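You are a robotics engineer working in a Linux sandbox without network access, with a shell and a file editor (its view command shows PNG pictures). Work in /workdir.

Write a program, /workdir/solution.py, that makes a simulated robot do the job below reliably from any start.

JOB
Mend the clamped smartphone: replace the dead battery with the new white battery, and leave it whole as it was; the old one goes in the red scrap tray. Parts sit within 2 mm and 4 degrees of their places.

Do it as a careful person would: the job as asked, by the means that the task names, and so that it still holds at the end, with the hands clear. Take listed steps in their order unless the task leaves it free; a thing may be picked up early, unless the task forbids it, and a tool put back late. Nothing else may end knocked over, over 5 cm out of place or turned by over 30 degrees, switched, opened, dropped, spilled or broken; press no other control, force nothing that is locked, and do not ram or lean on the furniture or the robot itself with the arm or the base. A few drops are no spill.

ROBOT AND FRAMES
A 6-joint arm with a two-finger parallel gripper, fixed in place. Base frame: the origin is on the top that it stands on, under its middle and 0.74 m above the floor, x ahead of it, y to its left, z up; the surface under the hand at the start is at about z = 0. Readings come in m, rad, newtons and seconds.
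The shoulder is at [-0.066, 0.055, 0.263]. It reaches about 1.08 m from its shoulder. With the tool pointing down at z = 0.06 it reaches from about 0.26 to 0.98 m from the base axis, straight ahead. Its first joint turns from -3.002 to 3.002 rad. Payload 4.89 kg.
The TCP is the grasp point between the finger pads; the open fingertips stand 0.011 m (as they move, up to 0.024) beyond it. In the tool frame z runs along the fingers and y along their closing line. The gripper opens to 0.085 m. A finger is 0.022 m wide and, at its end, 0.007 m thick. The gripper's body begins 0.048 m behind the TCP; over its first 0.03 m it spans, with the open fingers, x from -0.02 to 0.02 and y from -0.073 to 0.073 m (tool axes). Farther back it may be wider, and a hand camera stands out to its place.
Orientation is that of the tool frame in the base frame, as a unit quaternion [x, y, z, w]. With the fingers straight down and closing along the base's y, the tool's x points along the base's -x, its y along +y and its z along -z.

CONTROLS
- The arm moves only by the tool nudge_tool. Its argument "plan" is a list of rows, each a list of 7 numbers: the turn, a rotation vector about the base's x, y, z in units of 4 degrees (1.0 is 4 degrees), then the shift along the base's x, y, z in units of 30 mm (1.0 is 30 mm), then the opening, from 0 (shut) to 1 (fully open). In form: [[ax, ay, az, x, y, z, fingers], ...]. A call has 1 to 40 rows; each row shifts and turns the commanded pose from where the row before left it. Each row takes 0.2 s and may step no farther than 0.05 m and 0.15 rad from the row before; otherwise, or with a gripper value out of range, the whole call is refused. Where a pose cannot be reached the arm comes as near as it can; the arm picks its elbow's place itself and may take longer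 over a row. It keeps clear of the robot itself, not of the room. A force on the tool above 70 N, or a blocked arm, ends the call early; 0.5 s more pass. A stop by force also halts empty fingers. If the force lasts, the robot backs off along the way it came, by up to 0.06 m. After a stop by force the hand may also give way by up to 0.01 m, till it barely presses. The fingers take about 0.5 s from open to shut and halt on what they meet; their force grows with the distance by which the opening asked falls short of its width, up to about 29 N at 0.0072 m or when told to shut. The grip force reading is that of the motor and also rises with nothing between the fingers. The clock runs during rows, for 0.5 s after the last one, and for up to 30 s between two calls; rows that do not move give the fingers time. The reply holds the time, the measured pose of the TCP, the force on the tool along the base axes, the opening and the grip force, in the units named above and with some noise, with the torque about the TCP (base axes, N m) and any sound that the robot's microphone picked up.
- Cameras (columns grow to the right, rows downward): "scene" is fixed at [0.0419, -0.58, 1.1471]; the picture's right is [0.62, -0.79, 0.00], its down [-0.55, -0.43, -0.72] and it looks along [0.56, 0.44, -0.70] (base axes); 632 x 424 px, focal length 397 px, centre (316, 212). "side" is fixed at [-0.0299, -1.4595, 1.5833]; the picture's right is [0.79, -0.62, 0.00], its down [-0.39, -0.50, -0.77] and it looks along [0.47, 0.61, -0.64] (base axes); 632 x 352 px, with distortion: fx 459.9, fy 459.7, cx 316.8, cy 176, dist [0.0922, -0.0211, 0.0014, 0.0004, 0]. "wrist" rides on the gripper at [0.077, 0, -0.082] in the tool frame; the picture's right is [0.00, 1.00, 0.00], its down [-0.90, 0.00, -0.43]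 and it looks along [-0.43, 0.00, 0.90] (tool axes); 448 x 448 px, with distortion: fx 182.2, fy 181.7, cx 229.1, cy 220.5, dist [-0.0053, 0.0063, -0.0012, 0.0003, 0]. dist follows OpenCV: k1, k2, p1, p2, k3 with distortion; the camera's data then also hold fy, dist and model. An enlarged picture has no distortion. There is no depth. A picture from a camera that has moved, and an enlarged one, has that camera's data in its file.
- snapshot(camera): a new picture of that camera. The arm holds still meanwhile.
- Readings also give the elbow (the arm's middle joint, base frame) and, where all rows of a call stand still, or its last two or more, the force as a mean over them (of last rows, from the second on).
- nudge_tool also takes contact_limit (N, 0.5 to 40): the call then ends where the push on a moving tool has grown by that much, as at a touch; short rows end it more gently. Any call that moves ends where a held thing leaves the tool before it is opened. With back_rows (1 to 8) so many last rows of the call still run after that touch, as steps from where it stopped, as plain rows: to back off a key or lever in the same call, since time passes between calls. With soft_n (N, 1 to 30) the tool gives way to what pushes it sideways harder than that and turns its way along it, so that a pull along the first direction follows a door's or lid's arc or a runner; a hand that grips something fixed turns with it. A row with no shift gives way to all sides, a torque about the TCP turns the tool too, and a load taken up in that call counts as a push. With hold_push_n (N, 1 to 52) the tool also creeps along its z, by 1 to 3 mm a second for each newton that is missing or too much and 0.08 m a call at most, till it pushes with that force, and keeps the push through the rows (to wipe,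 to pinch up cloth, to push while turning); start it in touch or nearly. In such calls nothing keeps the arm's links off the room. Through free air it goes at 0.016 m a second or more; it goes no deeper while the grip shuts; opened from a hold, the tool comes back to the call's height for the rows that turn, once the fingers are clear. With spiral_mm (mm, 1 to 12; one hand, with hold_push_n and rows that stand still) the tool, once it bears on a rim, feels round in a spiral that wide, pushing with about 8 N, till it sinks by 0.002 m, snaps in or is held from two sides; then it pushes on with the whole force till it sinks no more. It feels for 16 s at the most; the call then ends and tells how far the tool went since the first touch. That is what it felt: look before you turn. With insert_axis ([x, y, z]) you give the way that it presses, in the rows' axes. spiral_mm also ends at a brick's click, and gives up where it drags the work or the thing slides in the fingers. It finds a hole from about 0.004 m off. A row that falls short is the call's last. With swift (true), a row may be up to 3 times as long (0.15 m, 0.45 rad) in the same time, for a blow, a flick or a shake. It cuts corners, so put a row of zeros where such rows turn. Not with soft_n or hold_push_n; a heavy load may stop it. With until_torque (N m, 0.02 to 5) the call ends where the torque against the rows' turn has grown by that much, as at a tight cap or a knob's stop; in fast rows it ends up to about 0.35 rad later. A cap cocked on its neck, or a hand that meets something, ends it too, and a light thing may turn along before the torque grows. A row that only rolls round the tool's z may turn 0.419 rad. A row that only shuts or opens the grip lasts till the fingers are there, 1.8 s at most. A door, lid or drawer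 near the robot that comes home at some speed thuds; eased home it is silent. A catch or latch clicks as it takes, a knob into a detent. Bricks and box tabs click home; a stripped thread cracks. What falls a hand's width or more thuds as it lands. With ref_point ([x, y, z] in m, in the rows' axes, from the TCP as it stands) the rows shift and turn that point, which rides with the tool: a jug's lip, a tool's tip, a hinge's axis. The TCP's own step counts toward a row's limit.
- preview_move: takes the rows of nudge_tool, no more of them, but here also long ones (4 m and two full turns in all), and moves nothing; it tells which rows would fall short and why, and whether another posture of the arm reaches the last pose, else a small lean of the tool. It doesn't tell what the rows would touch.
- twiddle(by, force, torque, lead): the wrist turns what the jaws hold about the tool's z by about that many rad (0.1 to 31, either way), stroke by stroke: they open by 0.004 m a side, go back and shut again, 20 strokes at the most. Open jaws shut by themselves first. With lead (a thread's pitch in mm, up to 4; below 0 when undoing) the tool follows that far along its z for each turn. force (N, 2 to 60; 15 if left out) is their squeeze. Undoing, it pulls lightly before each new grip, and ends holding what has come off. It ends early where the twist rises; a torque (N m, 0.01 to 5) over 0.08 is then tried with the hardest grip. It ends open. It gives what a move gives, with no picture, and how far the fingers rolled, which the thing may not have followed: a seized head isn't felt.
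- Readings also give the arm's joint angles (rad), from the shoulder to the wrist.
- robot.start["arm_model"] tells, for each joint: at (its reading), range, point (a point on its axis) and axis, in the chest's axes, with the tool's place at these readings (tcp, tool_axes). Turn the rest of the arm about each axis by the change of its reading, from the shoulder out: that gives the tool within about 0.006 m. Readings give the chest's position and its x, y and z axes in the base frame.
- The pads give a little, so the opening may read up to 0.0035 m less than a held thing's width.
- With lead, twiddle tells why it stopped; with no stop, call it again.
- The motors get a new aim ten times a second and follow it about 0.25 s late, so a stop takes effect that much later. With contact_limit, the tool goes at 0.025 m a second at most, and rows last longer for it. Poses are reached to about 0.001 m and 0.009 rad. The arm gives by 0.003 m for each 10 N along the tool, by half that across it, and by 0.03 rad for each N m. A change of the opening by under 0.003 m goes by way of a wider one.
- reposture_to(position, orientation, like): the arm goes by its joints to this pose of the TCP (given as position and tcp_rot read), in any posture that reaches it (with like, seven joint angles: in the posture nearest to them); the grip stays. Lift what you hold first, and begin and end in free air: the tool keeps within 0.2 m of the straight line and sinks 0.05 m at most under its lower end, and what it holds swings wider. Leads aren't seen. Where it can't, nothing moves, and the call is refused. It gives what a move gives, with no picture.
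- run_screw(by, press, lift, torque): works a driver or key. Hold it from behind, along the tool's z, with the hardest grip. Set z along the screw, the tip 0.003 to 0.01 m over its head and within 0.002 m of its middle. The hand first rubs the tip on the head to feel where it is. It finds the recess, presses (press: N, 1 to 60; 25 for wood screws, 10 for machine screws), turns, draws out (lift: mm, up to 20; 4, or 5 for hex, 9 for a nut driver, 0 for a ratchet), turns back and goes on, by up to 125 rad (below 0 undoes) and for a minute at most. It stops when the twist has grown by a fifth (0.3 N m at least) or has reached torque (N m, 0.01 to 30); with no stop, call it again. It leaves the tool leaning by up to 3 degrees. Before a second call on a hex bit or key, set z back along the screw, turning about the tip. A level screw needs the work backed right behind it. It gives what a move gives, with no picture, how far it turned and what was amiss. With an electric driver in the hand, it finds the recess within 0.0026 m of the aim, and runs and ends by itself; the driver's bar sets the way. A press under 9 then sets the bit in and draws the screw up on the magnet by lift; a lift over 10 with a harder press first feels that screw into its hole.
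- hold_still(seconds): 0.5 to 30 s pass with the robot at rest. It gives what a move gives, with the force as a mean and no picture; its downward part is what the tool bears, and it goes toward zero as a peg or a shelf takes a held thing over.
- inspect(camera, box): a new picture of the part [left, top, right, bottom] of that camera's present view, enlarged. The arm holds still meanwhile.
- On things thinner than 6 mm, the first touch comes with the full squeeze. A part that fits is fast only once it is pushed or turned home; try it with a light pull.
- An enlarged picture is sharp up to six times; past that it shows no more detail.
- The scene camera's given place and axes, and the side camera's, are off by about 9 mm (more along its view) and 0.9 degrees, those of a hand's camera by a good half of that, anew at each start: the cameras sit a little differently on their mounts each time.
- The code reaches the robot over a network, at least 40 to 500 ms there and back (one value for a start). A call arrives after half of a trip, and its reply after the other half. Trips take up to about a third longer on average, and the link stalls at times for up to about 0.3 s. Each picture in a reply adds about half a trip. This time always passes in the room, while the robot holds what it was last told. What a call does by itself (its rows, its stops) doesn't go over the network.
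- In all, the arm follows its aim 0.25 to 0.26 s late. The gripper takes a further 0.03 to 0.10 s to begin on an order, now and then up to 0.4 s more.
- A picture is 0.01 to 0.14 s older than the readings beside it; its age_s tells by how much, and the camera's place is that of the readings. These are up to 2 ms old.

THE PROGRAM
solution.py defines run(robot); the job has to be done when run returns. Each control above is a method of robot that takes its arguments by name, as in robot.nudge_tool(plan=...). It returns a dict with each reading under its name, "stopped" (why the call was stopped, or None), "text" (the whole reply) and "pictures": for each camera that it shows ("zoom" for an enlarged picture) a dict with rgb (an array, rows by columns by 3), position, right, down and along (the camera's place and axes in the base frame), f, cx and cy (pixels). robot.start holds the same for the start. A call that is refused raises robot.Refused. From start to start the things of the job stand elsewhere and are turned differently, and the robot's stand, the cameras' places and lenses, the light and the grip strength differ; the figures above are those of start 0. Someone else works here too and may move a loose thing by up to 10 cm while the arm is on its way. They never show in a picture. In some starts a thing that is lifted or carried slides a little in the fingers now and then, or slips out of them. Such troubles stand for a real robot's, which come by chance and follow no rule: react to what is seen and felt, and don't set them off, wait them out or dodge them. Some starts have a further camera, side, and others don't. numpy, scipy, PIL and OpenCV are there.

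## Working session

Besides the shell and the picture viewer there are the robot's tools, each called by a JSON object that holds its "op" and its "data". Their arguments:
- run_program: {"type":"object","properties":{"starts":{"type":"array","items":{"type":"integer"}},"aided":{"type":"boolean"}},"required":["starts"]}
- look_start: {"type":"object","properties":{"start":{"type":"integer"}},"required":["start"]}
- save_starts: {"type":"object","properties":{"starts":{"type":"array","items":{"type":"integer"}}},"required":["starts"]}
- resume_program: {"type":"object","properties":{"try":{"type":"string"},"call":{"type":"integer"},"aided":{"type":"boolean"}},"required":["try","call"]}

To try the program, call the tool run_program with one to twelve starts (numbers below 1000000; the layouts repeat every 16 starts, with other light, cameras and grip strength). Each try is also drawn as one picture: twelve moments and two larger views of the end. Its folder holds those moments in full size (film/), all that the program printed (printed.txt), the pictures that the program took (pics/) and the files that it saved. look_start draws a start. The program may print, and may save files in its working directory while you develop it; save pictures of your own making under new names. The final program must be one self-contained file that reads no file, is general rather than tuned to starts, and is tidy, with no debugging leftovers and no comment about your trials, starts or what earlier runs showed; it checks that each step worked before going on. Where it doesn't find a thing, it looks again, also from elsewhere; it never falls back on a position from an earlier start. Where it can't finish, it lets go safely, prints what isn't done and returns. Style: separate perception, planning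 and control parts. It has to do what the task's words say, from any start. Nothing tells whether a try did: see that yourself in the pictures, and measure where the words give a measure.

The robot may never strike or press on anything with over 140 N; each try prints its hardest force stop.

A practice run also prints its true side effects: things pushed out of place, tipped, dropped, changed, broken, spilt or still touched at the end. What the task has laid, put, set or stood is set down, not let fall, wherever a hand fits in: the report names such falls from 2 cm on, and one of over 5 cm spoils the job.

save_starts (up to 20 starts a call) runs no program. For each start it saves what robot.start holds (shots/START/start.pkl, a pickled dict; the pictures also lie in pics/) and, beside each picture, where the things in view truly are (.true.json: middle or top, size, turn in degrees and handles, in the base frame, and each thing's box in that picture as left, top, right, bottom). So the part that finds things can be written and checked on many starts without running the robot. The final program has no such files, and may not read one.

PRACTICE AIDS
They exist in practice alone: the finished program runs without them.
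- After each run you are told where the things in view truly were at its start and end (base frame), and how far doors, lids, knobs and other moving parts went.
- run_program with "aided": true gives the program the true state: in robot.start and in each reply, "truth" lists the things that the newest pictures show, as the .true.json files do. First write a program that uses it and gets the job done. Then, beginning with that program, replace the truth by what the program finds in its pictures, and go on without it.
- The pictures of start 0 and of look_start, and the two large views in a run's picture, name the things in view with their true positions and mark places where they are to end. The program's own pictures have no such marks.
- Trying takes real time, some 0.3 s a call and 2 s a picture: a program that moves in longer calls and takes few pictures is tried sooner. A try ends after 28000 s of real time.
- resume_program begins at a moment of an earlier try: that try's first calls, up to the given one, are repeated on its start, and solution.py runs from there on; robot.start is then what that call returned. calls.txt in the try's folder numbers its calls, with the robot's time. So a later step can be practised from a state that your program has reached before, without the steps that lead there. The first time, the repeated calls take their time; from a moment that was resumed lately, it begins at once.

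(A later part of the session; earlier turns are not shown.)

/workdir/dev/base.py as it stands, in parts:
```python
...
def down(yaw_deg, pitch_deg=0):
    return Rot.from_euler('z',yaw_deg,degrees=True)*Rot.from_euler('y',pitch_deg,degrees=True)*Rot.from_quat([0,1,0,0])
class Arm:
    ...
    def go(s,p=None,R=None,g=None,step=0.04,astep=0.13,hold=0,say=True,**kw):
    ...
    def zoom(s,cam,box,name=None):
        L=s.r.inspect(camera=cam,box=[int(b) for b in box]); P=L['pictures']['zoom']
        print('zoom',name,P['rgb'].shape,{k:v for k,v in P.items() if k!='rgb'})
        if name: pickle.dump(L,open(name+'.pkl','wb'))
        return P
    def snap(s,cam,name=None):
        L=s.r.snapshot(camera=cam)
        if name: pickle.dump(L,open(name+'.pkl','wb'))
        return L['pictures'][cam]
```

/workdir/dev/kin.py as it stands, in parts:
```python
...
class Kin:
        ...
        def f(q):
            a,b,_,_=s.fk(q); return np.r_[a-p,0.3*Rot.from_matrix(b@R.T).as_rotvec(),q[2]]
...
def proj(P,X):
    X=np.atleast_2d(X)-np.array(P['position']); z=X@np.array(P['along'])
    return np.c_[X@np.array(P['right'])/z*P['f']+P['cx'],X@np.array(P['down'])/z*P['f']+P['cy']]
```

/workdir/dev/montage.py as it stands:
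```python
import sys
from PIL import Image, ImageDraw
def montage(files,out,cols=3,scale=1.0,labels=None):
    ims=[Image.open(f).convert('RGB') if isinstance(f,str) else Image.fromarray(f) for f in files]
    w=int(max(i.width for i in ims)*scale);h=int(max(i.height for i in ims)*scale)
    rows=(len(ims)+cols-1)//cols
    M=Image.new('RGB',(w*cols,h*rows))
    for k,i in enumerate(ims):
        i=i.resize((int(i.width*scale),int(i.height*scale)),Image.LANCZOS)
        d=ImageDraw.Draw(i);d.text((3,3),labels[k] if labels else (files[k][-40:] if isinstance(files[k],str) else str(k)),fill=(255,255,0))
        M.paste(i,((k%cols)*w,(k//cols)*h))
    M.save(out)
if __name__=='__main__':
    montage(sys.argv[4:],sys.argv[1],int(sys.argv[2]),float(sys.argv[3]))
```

View /workdir/dev/m1.png

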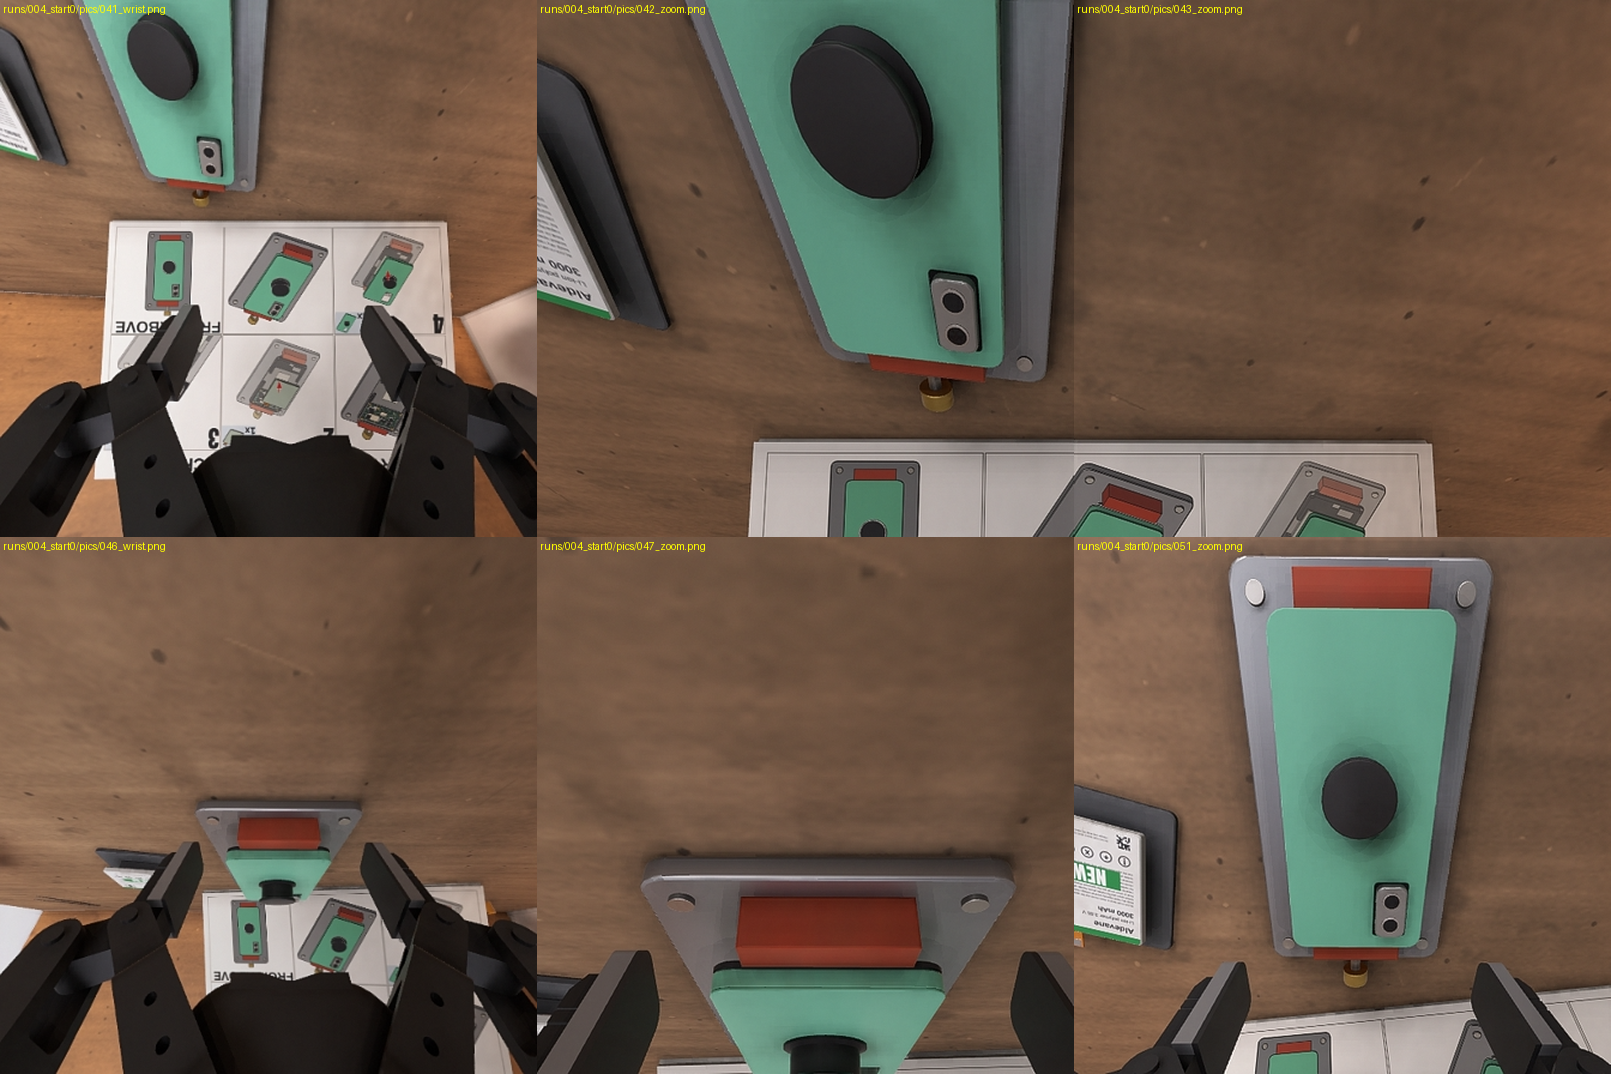

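```bash
cd /workdir; cat > dev/ortho.py <<'E'
import numpy as np, pickle, cv2, json
from PIL import Image, ImageDraw
from kin import proj, hit
def load(f):
    if f.endswith('.pkl'):
        L=pickle.load(open(f,'rb')); return list(L['pictures'].values())[0]
    P=json.load(open(f.replace('.png','.json'))); P['rgb']=np.array(Image.open(f).convert('RGB')); return P
def ortho(P,c,z,half,res=0.0002,yaw=0,grid=0.01):
    nx,ny=int(2*half[0]/res),int(2*half[1]/res)
    xs=(np.arange(nx)-(nx-1)/2)*res; ys=-(np.arange(ny)-(ny-1)/2)*res
    X,Y=np.meshgrid(xs,ys); ca,sa=np.cos(np.radians(yaw)),np.sin(np.radians(yaw))
    W=np.c_[c[0]+ca*X.ravel()-sa*Y.ravel(),c[1]+sa*X.ravel()+ca*Y.ravel(),np.full(X.size,z)]
    uv=proj(P,W).astype(np.float32)
    im=cv2.remap(P['rgb'],uv[:,0].reshape(ny,nx),uv[:,1].reshape(ny,nx),cv2.INTER_CUBIC)
    if grid:
        I=Image.fromarray(im); d=ImageDraw.Draw(I)
        for gx in np.arange(-int(half[0]/grid),int(half[0]/grid)+1):
            u=gx*grid/res+(nx-1)/2; d.text((u-6,0),f'{gx*grid*1000:.0f}',fill=(255,255,0))
            for gy in np.arange(-int(half[1]/grid),int(half[1]/grid)+1):
                v=-gy*grid/res+(ny-1)/2; d.line([u-2,v,u+2,v],fill=(0,255,255)); d.line([u,v-2,u,v+2],fill=(0,255,255))
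                if gx==0: d.text((0,v-5),f'{gy*grid*1000:.0f}',fill=(255,255,0))
        im=np.array(I)
    return im
E
python3 - <<'E'
import sys; sys.path.insert(0,'/workdir/dev')
from ortho import *; from montage import montage
P=load('/workdir/runs/004_start0/s2.pkl'); Q=load('/workdir/runs/003_start0/w2z.pkl')
montage([ortho(X,(0.404,0.28),z,(0.05,0.085),0.00025) for X in (P,Q) for z in (0.033,0.047)],'/workdir/dev/m1.png',4)
E
```

```text
(no output)
```

View /workdir/dev/m1.png

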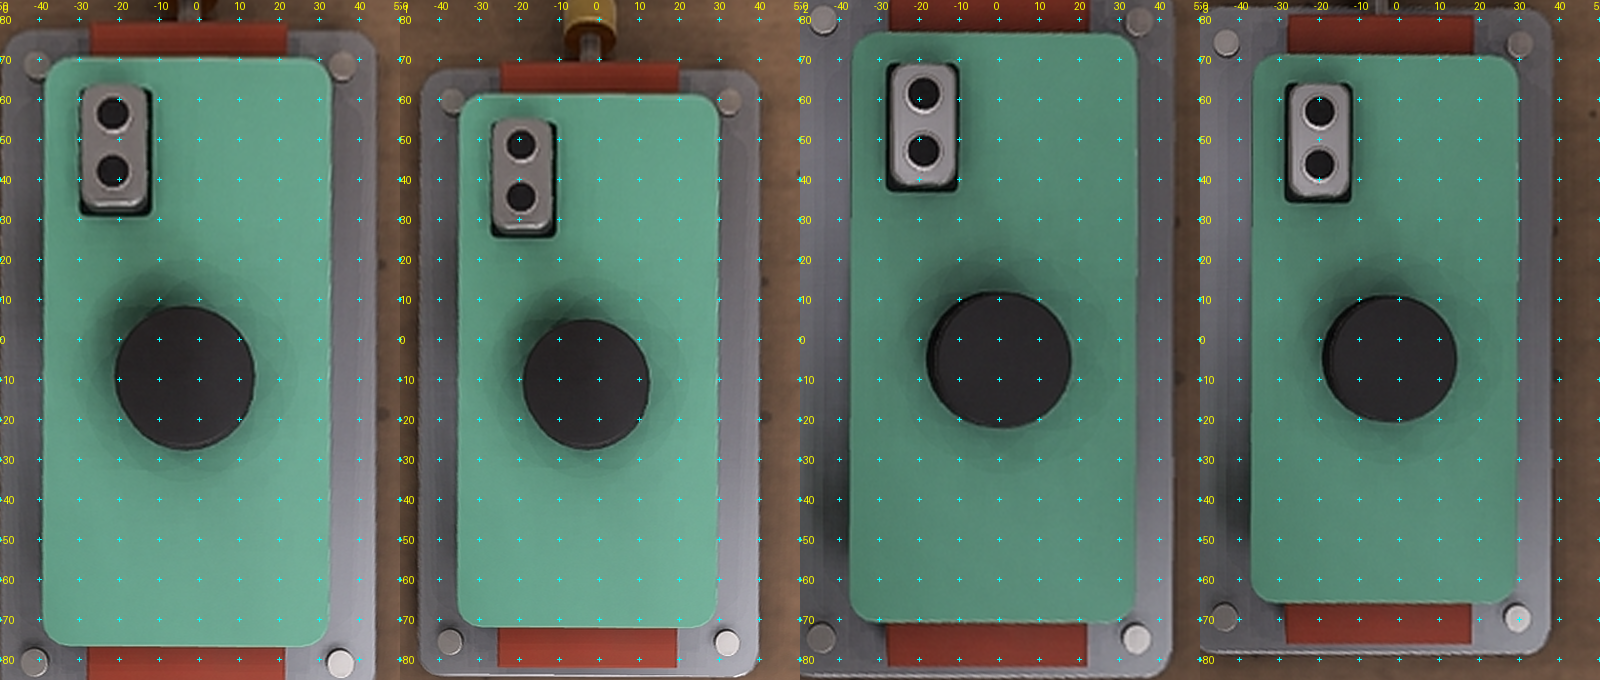

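```bash
cd /workdir; cat >> dev/base.py <<'E'
    def fine(s,p,R=None,n=3,say=True):
        p=np.array(p,float); R=s.R if R is None else R
        L=s.go(p,R,hold=1,say=False)
        for i in range(n):
            e=p-np.array(L['position']); r=R*Rot.from_quat(L['tcp_rot']).inv()
            if say: print('   err',np.round(e*1000,1),np.round(np.degrees(r.as_rotvec()),2))
            if np.abs(e).max()<0.00025 and r.magnitude()<0.002: break
            L=s.go(s.p+e,r*s.R,hold=1,say=False)
        return L
    def by(s,d,**kw): return s.go(s.p+np.array(d,float),**kw)
    def tr(s,*names):
        for t in s.last.get('truth',[]):
            if any(n in t['name'] for n in names) or not names: print('    T',t)
def brief(L):
    t=[l for l in L['text'].split('\n') if not any(l.startswith(k) for k in ('time_s','position','tcp_rot','force:','ft_torque','opening','finger_force','joint','elbow','chest'))]
    print('  t',L['time_s'],L['position'],np.round(np.degrees((Rot.from_quat(L['tcp_rot'])*Rot.from_quat([0,1,0,0]).inv()).as_rotvec()),1),'F',L['force'],'T',L['ft_torque'],'o',L['opening'],L['finger_force'],t)
E
cat > dev/e3.py <<'E'
def run(robot):
    a=Arm(robot)
    a.go([0.44,0.33,0.32],down(0),say=False)
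    a.go([0.46,0.25,0.15],down(90),say=False)
    a.go([0.404,0.272,0.09],g=0.05/0.085,say=False)
    a.fine([0.404,0.272,0.0585])
    brief(a.go(g=0,hold=3,say=False))
    a.zoom('wrist',[64,60,384,380],'g0')
    for i in range(12):
        brief(a.by([0,0,0.001],hold=2,say=False))
    brief(a.by([0,0,0.04],step=0.01,say=False))
    a.zoom('wrist',[64,60,384,380],'g1'); a.tr('cover')
    a.go([0.44,0.08,0.10],say=False)
    a.go([0.44,0.08,0.045],say=False)
    brief(a.go([0.44,0.08,0.025],step=0.001,contact_limit=3,say=False))
    brief(a.go(g=0.05/0.085,hold=2,say=False))
    a.by([0,0,0.07],say=False)
    a.go([0.404,0.33,0.10],down(90),g=1,say=False)
    a.zoom('wrist',[64,0,384,320],'o1'); a.tr()
    a.go([0.404,0.37,0.07],down(90,0),g=1,say=False)
    a.zoom('wrist',[124,50,324,250],'o2')
    a.go([0.404,0.30,0.07],down(90,0),g=1,say=False)
    a.zoom('wrist',[104,50,344,290],'o3')
    a.go([0.42,0.30,0.07],down(0,0),g=1,say=False)
    a.zoom('wrist',[64,50,384,370],'o4')
E
cat dev/base.py dev/e3.py > solution.py; sed -i "s/        print('zoom',name.*//" dev/base.py; cat dev/base.py dev/e3.py > solution.py
```

```text
(no output)
```

{"op": "run_program", "data": {"starts": [0], "aided": true}}

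```text
start 0: the program ran to its end; ended at 50 s after 36 calls; force stops 0; side effects: none; picture: runs/005_start0/film.png
truly, at the start (base frame, m): white battery middle [0.557, 0.326, 0.017], turned -16.0 degrees; camera cover plate middle [0.404, 0.328, 0.032], turned 0.0 degrees; green back cover middle [0.404, 0.28, 0.036], turned 0.0 degrees; red scrap tray top [0.73, 0.222, 0.003], turned -32.0 degrees; leaflet middle [0.304, 0.515, 0.133], turned 8.0 degrees; amber tape roll middle [-0.016, 0.575, 0.01], turned 0.0 degrees
truly, at the end (base frame, m): white battery middle [0.557, 0.326, 0.017], turned -16.0 degrees; camera cover plate middle [0.404, 0.328, 0.032], turned 0.0 degrees; green back cover middle [0.439, 0.087, 0.011], turned 0.0 degrees; dead battery middle [0.404, 0.275, 0.028], turned 0.0 degrees; red scrap tray top [0.73, 0.222, 0.003], turned -32.0 degrees; battery rest middle [0.555, 0.32, 0.007], turned -16.0 degrees; leaflet middle [0.304, 0.515, 0.133], turned 8.0 degrees; red scrap tray middle [0.73, 0.222, 0.012], turned -32.0 degrees
, 0.0669] [-0.1  0.3 90.2] F [0.8, 0.1, -0.6] T [0.0, -0.01, -0.03] o 0.0309 28.6 ['mean force: [0.08, 0.07, -0.21]']
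  t 26.7 [0.404, 0.2717, 0.0684] [-0.1  0.3 90.2] F [-1.0, 0.2, -0.2] T [-0.02, 0.01, -0.02] o 0.0309 28.1 ['mean force: [0.02, 0.41, -0.27]']
  t 28.0 [0.404, 0.2717, 0.0684] [-0.1  0.3 90.2] F [-0.2, 0.0, -1.0] T [-0.03, 0.03, -0.01] o 0.0309 29.0 ['mean force: [-0.28, 0.05, -0.38]']
  t 29.3 [0.4039, 0.2717, 0.0696] [-0.1  0.3 90.2] F [-0.2, -0.5, 0.6] T [-0.01, 0.04, 0.01] o 0.0309 28.7 ['mean force: [0.1, 0.21, -0.03]']
  t 30.6 [0.4025, 0.2718, 0.0708] [-0.1  0.3 90.2] F [-0.4, -0.6, -0.7] T [-0.01, -0.01, 0.03] o 0.0309 28.3 ['mean force: [-0.15, -0.08, 0.04]']
  t 32.1 [0.4017, 0.2714, 0.1115] [-0.1  0.3 90.2] F [0.1, -0.2, -0.7] T [-0.02, -0.02, 0.03] o 0.0309 28.7 []
    T {'name': 'camera cover plate', 'centre': [0.404, 0.328, 0.032], 'size': [0.061, 0.041, 0.007], 'yaw': 0.0, 'tilt': 0, 'foot_top_z': [0.029, 0.036]}
    T {'name': 'green back cover', 'centre': [0.402, 0.28, 0.089], 'size': [0.072, 0.148, 0.022], 'yaw': 0.0, 'tilt': 0, 'foot_top_z': [0.078, 0.1]}
  t 38.6 [0.4385, 0.0787, 0.0335] [-0.1  0.1 90.2] F [-0.8, 0.2, -0.2] T [0.0, -0.02, 0.01] o 0.0309 28.3 ["stopped in row 13: the force on the tool changed by as much as was asked; the commanded pose now lies on the row's line, as far along as the tool got"]
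  t 40.1 [0.4385, 0.0787, 0.0335] [-0.1  0.1 90.2] F [0.7, -0.8, 0.5] T [-0.01, 0.05, -0.01] o 0.0501 0.1 ['mean force: [-0.12, 0.16, -0.08]']
    T {'name': 'white battery', 'centre': [0.557, 0.326, 0.017], 'size': [0.055, 0.084, 0.005], 'yaw': -16.0, 'tilt': 0, 'foot_top_z': [0.014, 0.019]}
    T {'name': 'camera cover plate', 'centre': [0.404, 0.328, 0.032], 'size': [0.061, 0.041, 0.007], 'yaw': 0.0, 'tilt': 0, 'foot_top_z': [0.029, 0.036]}
    T {'name': 'green back cover', 'centre': [0.439, 0.087, 0.011], 'size': [0.072, 0.148, 0.022], 'yaw': 0.0, 'tilt': 0, 'foot_top_z': [0.0, 0.022]}
    T {'name': 'red scrap tray', 'top': [0.73, 0.222, 0.003], 'size': [0.108, 0.124], 'yaw': -32.0}
    T {'name': 'battery rest', 'centre': [0.555, 0.32, 0.007], 'size': [0.074, 0.094, 0.014], 'yaw': -16.0, 'tilt': 0, 'foot_top_z': [0.0, 0.014]}
    T {'name': 'leaflet', 'centre': [0.304, 0.515, 0.133], 'size': [0.42, 0.193, 0.265], 'yaw': 8.0, 'tilt': 0, 'foot_top_z': [0.0, 0.265]}
    T {'name': 'red scrap tray', 'centre': [0.73, 0.222, 0.012], 'size': [0.125, 0.14, 0.024], 'yaw': -32.0, 'tilt': 0, 'foot_top_z': [0.0, 0.024]}
```

```bash
cd /workdir; head -18 runs/005_start0/printed.txt | cut -c1-200; grep dead runs/005_start0/printed.txt; python3 dev/montage.py dev/m1.png 3 1.3 $(ls runs/005_start0/pics/*.png | grep -v 000_)
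```

```text
   err [0.4 0.7 1.1] [ 0.16 -0.   -0.16]
   err [-0.1 -0.3 -0.3] [ 0.16 -0.   -0.16]
   err [-0.5  0.4 -0.3] [-0.49  0.    0.4 ]
  t 14.8 [0.4042, 0.2717, 0.0589] [-0.1  0.3 90.2] F [-0.6, 0.2, 0.3] T [0.01, 0.02, 0.01] o 0.0309 29.3 ['mean force: [-0.31, 0.18, 0.5]']
  t 16.4 [0.4037, 0.272, 0.06] [-0.3  0.3 90.2] F [1.2, -0.7, 0.2] T [0.0, -0.02, -0.01] o 0.0309 28.9 ['mean force: [0.56, -1.53, 0.29]', 'heard: pop']
  t 17.7 [0.4037, 0.272, 0.0609] [-0.1  0.1 90.2] F [0.3, -1.3, -0.8] T [-0.02, -0.02, 0.02] o 0.0309 28.9 ['mean force: [0.55, -0.65, -0.34]']
  t 19.0 [0.4036, 0.2722, 0.0614] [-0.3  0.1 90.2] F [2.6, -1.8, -1.5] T [-0.02, -0.08, 0.02] o 0.0309 28.3 ['mean force: [1.94, -2.18, -0.92]']
  t 20.3 [0.4032, 0.2727, 0.0634] [-0.1  0.3 90.2] F [-0.1, 0.0, -0.3] T [-0.01, -0.04, 0.0] o 0.0309 29.0 ['mean force: [0.44, -0.59, -0.05]']
  t 21.6 [0.4035, 0.2725, 0.0643] [-0.1  0.3 90.2] F [-0.2, -0.3, 0.0] T [0.0, 0.01, 0.0] o 0.0309 28.6 ['mean force: [0.1, -0.19, -0.23]']
  t 22.8 [0.4035, 0.2726, 0.0649] [-0.1  0.3 90.2] F [0.1, 0.7, -0.6] T [-0.02, -0.02, -0.02] o 0.0309 28.4 ['mean force: [0.16, -0.16, -0.15]']
  t 24.1 [0.404, 0.2718, 0.0669] [-0.1  0.3 90.2] F [0.6, 0.3, -1.3] T [0.02, 0.01, -0.01] o 0.0309 28.9 ['mean force: [0.19, -0.17, -0.33]']
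  t 25.4 [0.404, 0.2718, 0.0669] [-0.1  0.3 90.2] F [0.8, 0.1, -0.6] T [0.0, -0.01, -0.03] o 0.0309 28.6 ['mean force: [0.08, 0.07, -0.21]']
  t 26.7 [0.404, 0.2717, 0.0684] [-0.1  0.3 90.2] F [-1.0, 0.2, -0.2] T [-0.02, 0.01, -0.02] o 0.0309 28.1 ['mean force: [0.02, 0.41, -0.27]']
  t 28.0 [0.404, 0.2717, 0.0684] [-0.1  0.3 90.2] F [-0.2, 0.0, -1.0] T [-0.03, 0.03, -0.01] o 0.0309 29.0 ['mean force: [-0.28, 0.05, -0.38]']
  t 29.3 [0.4039, 0.2717, 0.0696] [-0.1  0.3 90.2] F [-0.2, -0.5, 0.6] T [-0.01, 0.04, 0.01] o 0.0309 28.7 ['mean force: [0.1, 0.21, -0.03]']
  t 30.6 [0.4025, 0.2718, 0.0708] [-0.1  0.3 90.2] F [-0.4, -0.6, -0.7] T [-0.01, -0.01, 0.03] o 0.0309 28.3 ['mean force: [-0.15, -0.08, 0.04]']
  t 32.1 [0.4017, 0.2714, 0.1115] [-0.1  0.3 90.2] F [0.1, -0.2, -0.7] T [-0.02, -0.02, 0.03] o 0.0309 28.7 []
    T {'name': 'camera cover plate', 'centre': [0.404, 0.328, 0.032], 'size': [0.061, 0.041, 0.007], 'yaw': 0.0, 'tilt': 0, 'foot_top_z': [0.029, 0.036]}
```

View /workdir/dev/m1.png

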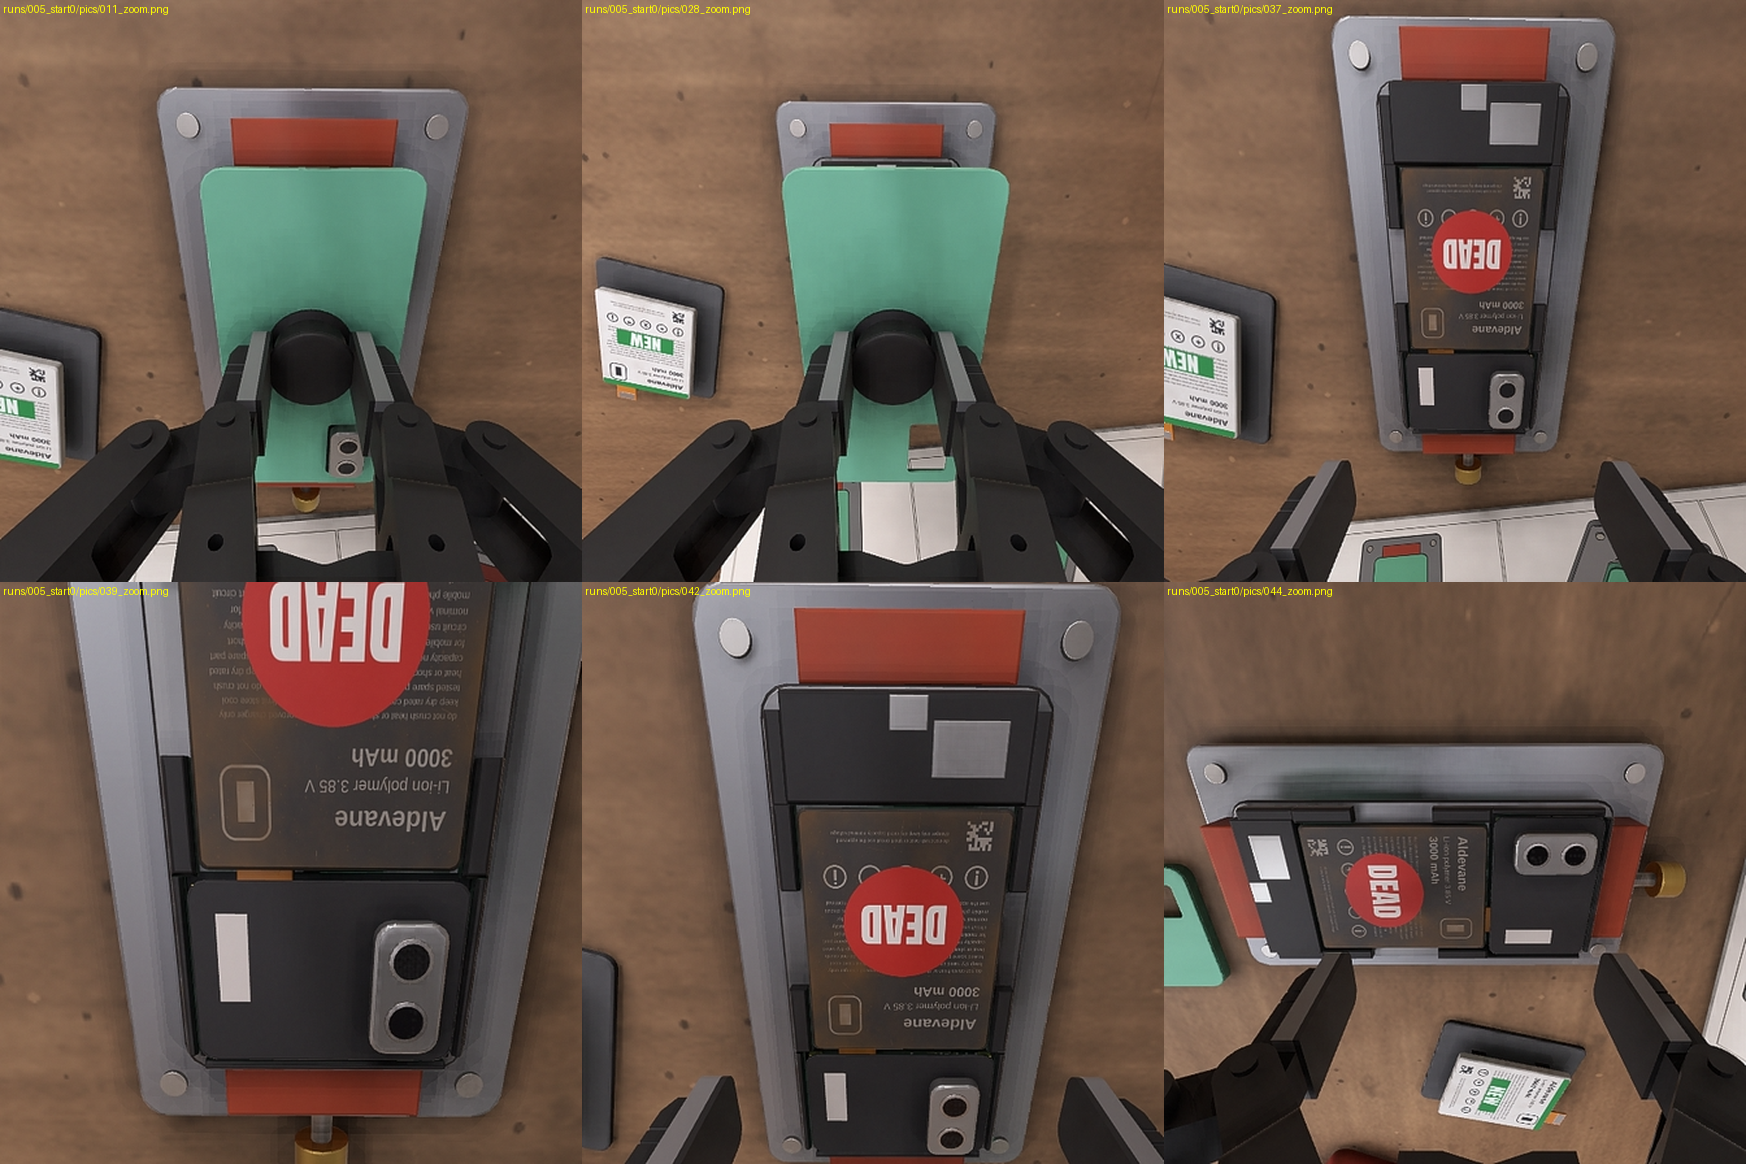

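```bash
cd /workdir; python3 - <<'E'
import sys; sys.path.insert(0,'/workdir/dev')
from ortho import *; from montage import montage
R='/workdir/runs/005_start0/'
montage([ortho(load(R+X+'.pkl'),c,z,(0.045,0.085),0.0002) for X,c,z in (('o1',(0.401,0.277),0.031),('o3',(0.401,0.277),0.031),('o4',(0.403,0.283),0.031))],'/workdir/dev/m1.png',3)
E
cat > dev/e4.py <<'E'
def run(robot):
    a=Arm(robot)
    a.go([0.42,0.30,0.10],down(0,0),g=1,say=False)
    a.go([0.35,0.30,0.055],down(0,-35),g=1,say=False)
    a.zoom('wrist',[124,200,324,330],'p1'); a.snap('wrist')
    a.go([0.42,0.30,0.10],down(0,0),g=1,say=False)
    a.go([0.404,0.30,0.10],down(90,0),g=1,say=False)
    a.go([0.404,0.29,0.075],down(90,-30),g=1,say=False)
    a.zoom('wrist',[144,150,304,310],'p2')
    a.go([0.404,0.30,0.10],down(90,0),g=1,say=False)
    a.go([0.557,0.26,0.10],down(74,0),g=1,say=False)
    a.go([0.535,0.25,0.04],down(74,-40),g=1,say=False)
    a.zoom('wrist',[144,170,304,330],'p3')
    a.go([0.557,0.26,0.10],down(74,0),g=1,say=False)
    a.go([0.404,0.30,0.10],down(90,0),g=1,say=False)
    L=a.zoom('wrist',[144,150,304,310],'p4'); a.last=robot.hold_still(seconds=0.5); a.tr('dead')
E
cat dev/base.py dev/e4.py > solution.py
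```

```text
(no output)
```

View /workdir/dev/m1.png

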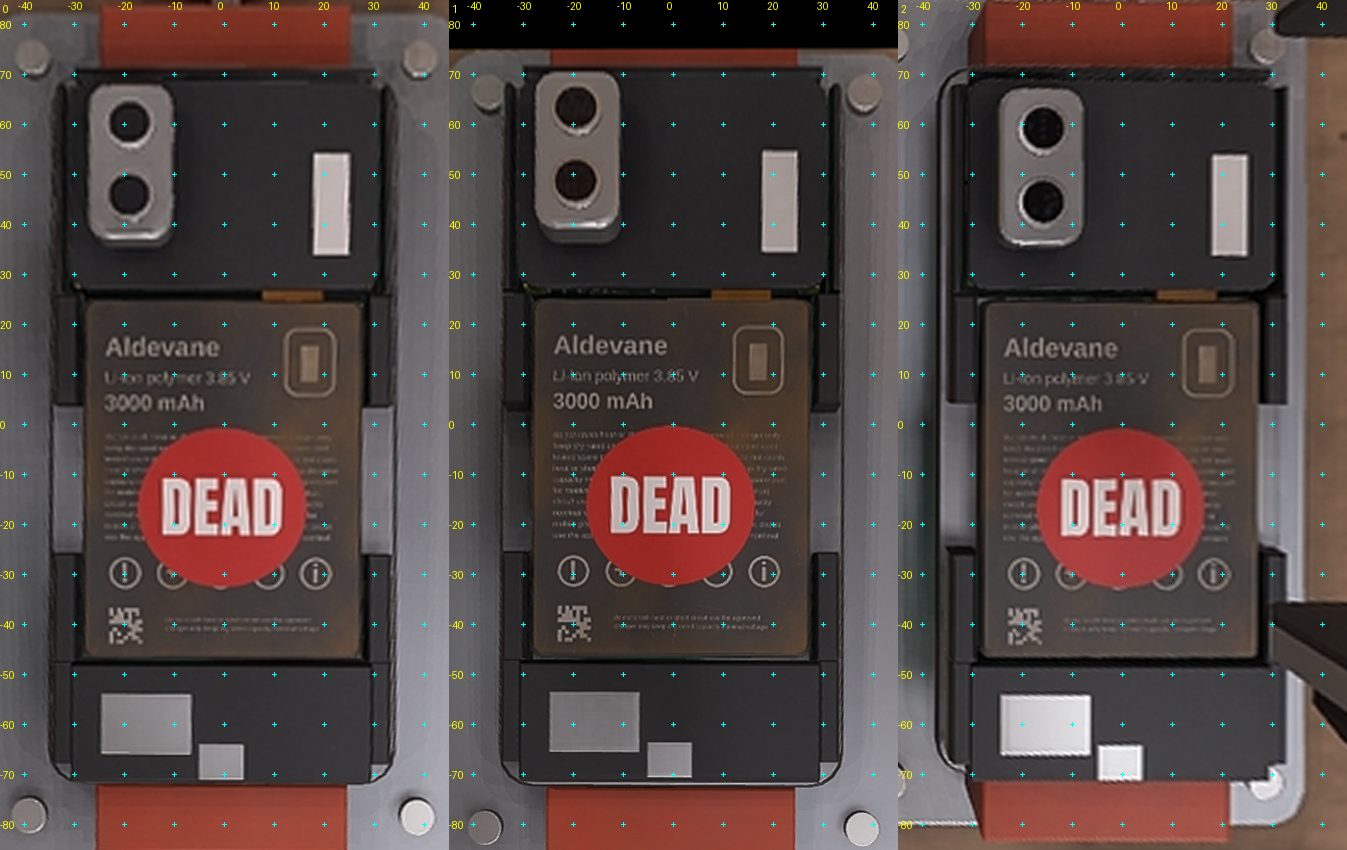

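{"op": "resume_program", "data": {"try": "runs/005_start0", "call": 36, "aided": true}}

```text
start 0: the program ran to its end; ended at 71 s after 16 calls; force stops 0; side effects: none; picture: runs/006_start0/film.png
truly, at the start (base frame, m): white battery middle [0.557, 0.326, 0.017], turned -16.0 degrees; camera cover plate middle [0.404, 0.328, 0.032], turned 0.0 degrees; green back cover middle [0.404, 0.28, 0.036], turned 0.0 degrees; red scrap tray top [0.73, 0.222, 0.003], turned -32.0 degrees; leaflet middle [0.304, 0.515, 0.133], turned 8.0 degrees; amber tape roll middle [-0.016, 0.575, 0.01], turned 0.0 degrees
truly, at the end (base frame, m): white battery middle [0.557, 0.326, 0.017], turned -16.0 degrees; camera cover plate middle [0.404, 0.328, 0.032], turned 0.0 degrees; green back cover middle [0.439, 0.087, 0.011], turned 0.0 degrees; dead battery middle [0.404, 0.275, 0.028], turned 0.0 degrees; red scrap tray top [0.73, 0.222, 0.003], turned -32.0 degrees; battery rest middle [0.555, 0.32, 0.007], turned -16.0 degrees; leaflet middle [0.304, 0.515, 0.133], turned 8.0 degrees; red scrap tray middle [0.73, 0.222, 0.012], turned -32.0 degrees
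    T {'name': 'dead battery', 'centre': [0.404, 0.275, 0.028], 'size': [0.055, 0.084, 0.005], 'yaw': 0.0, 'tilt': 0, 'foot_top_z': [0.025, 0.03]}
```

```bash
cd /workdir; python3 dev/montage.py dev/m1.png 3 1.3 $(ls runs/006_start0/pics/*zoom.png | tail -4| head -3)
```

```text
(no output)
```

View /workdir/dev/m1.png

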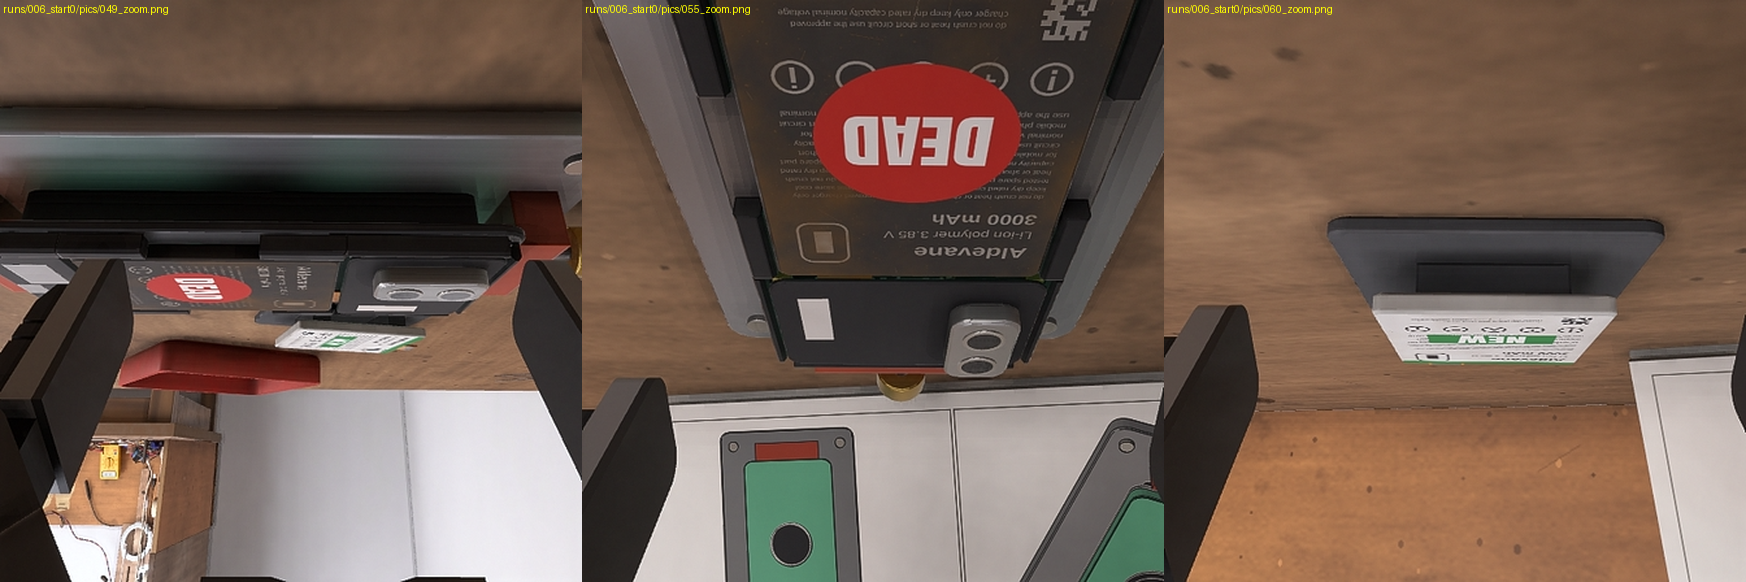

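```bash
cd /workdir; cat > dev/e5.py <<'E'
def run(robot):
    a=Arm(robot)
    a.go([0.404,0.30,0.10],down(90,0),g=0.03/0.085,say=False)
    a.fine([0.3855,0.331,0.062],say=False)
    brief(a.go([0.3855,0.331,0.050],step=0.001,contact_limit=2.5,say=False))
    brief(a.by([0,0,0.0005],say=False))
    brief(a.go(g=0,hold=3,say=False))
    a.zoom('wrist',[144,200,304,360],'g0')
    for i in range(5):
        brief(a.by([0,0,0.001],hold=2,say=False))
    brief(a.by([0,0,0.04],step=0.01,say=False))
    a.zoom('wrist',[144,200,304,360],'g1'); a.tr('plate')
    a.go([0.52,0.12,0.10],say=False)
    a.go([0.52,0.12,0.035],say=False)
    brief(a.go([0.52,0.12,0.02],step=0.001,contact_limit=3,say=False))
    brief(a.go(g=0.03/0.085,hold=2,say=False))
    a.by([0,0,0.06],say=False)
    a.zoom('wrist',[124,100,324,300],'o0'); a.last=robot.hold_still(seconds=0.5);a.tr('plate')
    a.go([0.404,0.37,0.07],down(90,0),g=0.066/0.085,say=False)
    a.zoom('wrist',[124,50,324,250],'o1')
    a.fine([0.404,0.269,0.055],say=False)
    brief(a.go([0.404,0.269,0.035],step=0.001,contact_limit=2.5,say=False))
    brief(a.by([0,0,0.0035],say=False))
    brief(a.go(g=0,hold=3,say=False))
    a.zoom('wrist',[104,140,344,380],'g2')
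    for i in range(8):
        brief(a.by([0,0,0.001],hold=2,say=False))
    brief(a.by([0,0,0.04],step=0.01,say=False))
    a.zoom('wrist',[104,140,344,380],'g3'); a.tr('dead')
    a.go([0.73,0.222,0.10],down(58),say=False)
    a.go([0.73,0.222,0.035],say=False)
    brief(a.go([0.73,0.222,0.02],step=0.001,contact_limit=3,say=False))
    brief(a.go(g=0.066/0.085,hold=2,say=False))
    a.by([0,0,0.07],say=False)
    a.go([0.404,0.33,0.10],down(90),g=1,say=False)
    a.zoom('wrist',[64,0,384,320],'o2')
E
cat dev/base.py dev/e5.py > solution.py
```

```text
(no output)
```

{"op": "resume_program", "data": {"try": "runs/005_start0", "call": 36, "aided": true}}

```text
start 0: the program ran to its end; ended at 120 s after 50 calls; force stops 0; side effects: none; picture: runs/007_start0/film.png
truly, at the start (base frame, m): white battery middle [0.557, 0.326, 0.017], turned -16.0 degrees; camera cover plate middle [0.404, 0.328, 0.032], turned 0.0 degrees; green back cover middle [0.404, 0.28, 0.036], turned 0.0 degrees; red scrap tray top [0.73, 0.222, 0.003], turned -32.0 degrees; leaflet middle [0.304, 0.515, 0.133], turned 8.0 degrees; amber tape roll middle [-0.016, 0.575, 0.01], turned 0.0 degrees
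truly, at the end (base frame, m): white battery middle [0.557, 0.326, 0.017], turned -16.0 degrees; camera cover plate middle [0.537, 0.117, 0.004], turned 0.0 degrees; green back cover middle [0.439, 0.087, 0.011], turned 0.0 degrees; dead battery middle [0.732, 0.226, 0.007], turned -32.0 degrees; red scrap tray top [0.73, 0.222, 0.003], turned -32.0 degrees; battery rest middle [0.555, 0.32, 0.007], turned -16.0 degrees; leaflet middle [0.304, 0.515, 0.133], turned 8.0 degrees; red scrap tray middle [0.73, 0.222, 0.012], turned -32.0 degrees
-0.02, 0.13]']
    T {'name': 'camera cover plate', 'centre': [0.537, 0.117, 0.004], 'size': [0.061, 0.041, 0.007], 'yaw': 0.0, 'tilt': 0, 'foot_top_z': [0.0, 0.007]}
  t 92.3 [0.4052, 0.2702, 0.0423] [ 0.1  0.3 90.3] F [0.4, 0.8, 0.3] T [-0.01, -0.03, 0.05] o 0.0655 0.0 ["stopped in row 14: the force on the tool changed by as much as was asked; the commanded pose now lies on the row's line, as far along as the tool got"]
  t 93.2 [0.4048, 0.2702, 0.0457] [-0.   0.1 90.3] F [0.1, -0.4, 0.6] T [-0.03, 0.01, 0.0] o 0.0655 0.1 []
  t 94.9 [0.4047, 0.2702, 0.0457] [-0.1  0.4 90.3] F [-0.9, -0.3, 0.6] T [0.01, 0.04, 0.01] o 0.0556 28.5 ['mean force: [-0.41, -0.06, 0.4]', 'heard: pop']
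  t 96.5 [0.4048, 0.2703, 0.0468] [-0.1  0.4 90.3] F [-0.7, -1.0, 0.1] T [-0.01, 0.03, -0.01] o 0.0556 28.1 ['mean force: [-0.64, 0.06, 0.1]']
  t 97.8 [0.4049, 0.2701, 0.0476] [-0.1  0.4 90.3] F [-0.7, 0.4, -1.0] T [0.01, 0.02, 0.01] o 0.0556 28.9 ['mean force: [-0.6, -0.05, -0.42]']
  t 99.0 [0.4049, 0.2701, 0.0477] [-0.1  0.4 90.3] F [0.0, 0.3, -0.9] T [0.01, -0.01, -0.01] o 0.0556 28.5 ['mean force: [-0.51, 0.26, -0.35]']
  t 100.3 [0.4045, 0.2703, 0.0495] [-0.1  0.4 90.3] F [-0.2, 0.0, -0.5] T [0.0, -0.04, 0.01] o 0.0556 28.6 ['mean force: [0.09, -0.07, -0.45]']
  t 101.6 [0.4047, 0.2703, 0.0514] [-0.1  0.4 90.3] F [-0.8, 1.1, -0.3] T [-0.01, 0.01, 0.0] o 0.0556 28.6 ['mean force: [0.18, -0.01, -0.28]']
  t 102.9 [0.4047, 0.2702, 0.0521] [-0.1  0.4 90.3] F [-0.7, -0.5, -0.6] T [-0.02, -0.02, 0.0] o 0.0556 28.4 ['mean force: [0.43, -0.12, -0.5]']
  t 104.2 [0.4049, 0.2701, 0.053] [-0.1  0.4 90.3] F [-0.3, 0.2, 0.1] T [-0.04, 0.01, -0.01] o 0.0556 28.7 ['mean force: [0.07, -0.15, -0.53]']
  t 105.5 [0.4046, 0.2701, 0.0542] [-0.1  0.4 90.3] F [-0.6, 0.4, -0.8] T [0.01, 0.04, 0.01] o 0.0556 29.1 ['mean force: [0.09, 0.12, -0.86]']
  t 107.0 [0.4045, 0.2694, 0.0949] [-0.1  0.4 90.3] F [-0.9, 0.5, -0.2] T [-0.03, 0.01, 0.02] o 0.0556 28.7 []
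    T {'name': 'dead battery', 'centre': [0.404, 0.274, 0.077], 'size': [0.055, 0.084, 0.005], 'yaw': 0.0, 'tilt': 0, 'foot_top_z': [0.074, 0.08]}
  t 114.3 [0.7297, 0.2222, 0.0251] [-0.4 -0.2 58. ] F [0.7, 0.3, 1.2] T [0.01, 0.02, 0.01] o 0.0556 28.4 ["stopped in row 13: the force on the tool changed by as much as was asked; the commanded pose now lies on the row's line, as far along as the tool got"]
  t 115.8 [0.7297, 0.2222, 0.0251] [-0.4 -0.2 58. ] F [0.4, -0.4, -0.3] T [0.01, -0.02, -0.01] o 0.0663 0.1 ['mean force: [0.32, -0.03, 0.17]']
```

```bash
cd /workdir; head -13 runs/007_start0/printed.txt | cut -c1-170; python3 dev/montage.py dev/m1.png 4 1.0 $(ls runs/007_start0/pics/*zoom.png | tail -7)
```

```text
  t 59.7 [0.3854, 0.33, 0.0539] [ 0.3  0.  89.8] F [-0.9, 0.2, 1.2] T [-0.02, -0.03, -0.01] o 0.0298 0.1 ["stopped in row 11: the force on the tool changed by as much as 
  t 60.6 [0.3845, 0.3307, 0.0539] [ 0.3  0.  89.8] F [-0.1, 0.6, 1.2] T [0.01, 0.02, 0.01] o 0.0298 0.0 []
  t 62.3 [0.3862, 0.3306, 0.0549] [ 0.  -0.3 89.8] F [2.9, 0.1, 0.8] T [-0.02, -0.12, -0.01] o 0.0147 29.4 ['mean force: [3.08, -0.07, 1.5]']
  t 63.9 [0.3857, 0.3302, 0.055] [ 0.3 -0.1 89.8] F [1.3, 0.8, -0.1] T [0.01, -0.09, 0.02] o 0.0147 29.0 ['mean force: [-0.03, 0.13, 0.48]']
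  t 65.2 [0.3854, 0.3313, 0.056] [ 0.4  0.  89.8] F [0.6, 0.1, 1.5] T [-0.03, 0.0, 0.03] o 0.0147 28.6 ['mean force: [0.71, -0.59, 0.59]', 'heard: pop']
  t 66.4 [0.3854, 0.3312, 0.0569] [ 0.4  0.  89.8] F [0.7, -0.9, 0.2] T [0.01, -0.01, 0.0] o 0.0147 28.6 ['mean force: [0.39, -0.69, 0.0]']
  t 67.7 [0.3855, 0.331, 0.058] [ 0.4  0.  89.8] F [0.7, -0.8, 0.0] T [-0.01, -0.02, -0.03] o 0.0147 28.7 ['mean force: [0.42, -0.16, -0.08]']
  t 69.0 [0.3854, 0.3313, 0.0597] [ 0.4  0.  89.8] F [0.5, -0.4, 0.2] T [-0.02, 0.0, 0.03] o 0.0147 28.8 ['mean force: [-0.19, -0.18, -0.21]']
  t 70.7 [0.3844, 0.3313, 0.0994] [ 0.4  0.  89.8] F [0.5, -0.3, -0.2] T [0.02, 0.01, -0.01] o 0.0147 29.0 []
    T {'name': 'camera cover plate', 'centre': [0.402, 0.328, 0.077], 'size': [0.061, 0.041, 0.007], 'yaw': 0.0, 'tilt': 0, 'foot_top_z': [0.074, 0.081]}
  t 77.7 [0.5195, 0.12, 0.0259] [ 0.4  0.  89.8] F [0.4, 0.0, 0.6] T [-0.01, -0.03, -0.02] o 0.0147 29.3 ["stopped in row 13: the force on the tool changed by as much as 
  t 79.1 [0.5189, 0.1209, 0.026] [ 0.4  0.  89.8] F [0.0, -0.2, 0.0] T [0.05, -0.02, -0.02] o 0.0295 0.1 ['mean force: [0.01, -0.02, 0.13]']
    T {'name': 'camera cover plate', 'centre': [0.537, 0.117, 0.004], 'size': [0.061, 0.041, 0.007], 'yaw': 0.0, 'tilt': 0, 'foot_top_z': [0.0, 0.007]}
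```

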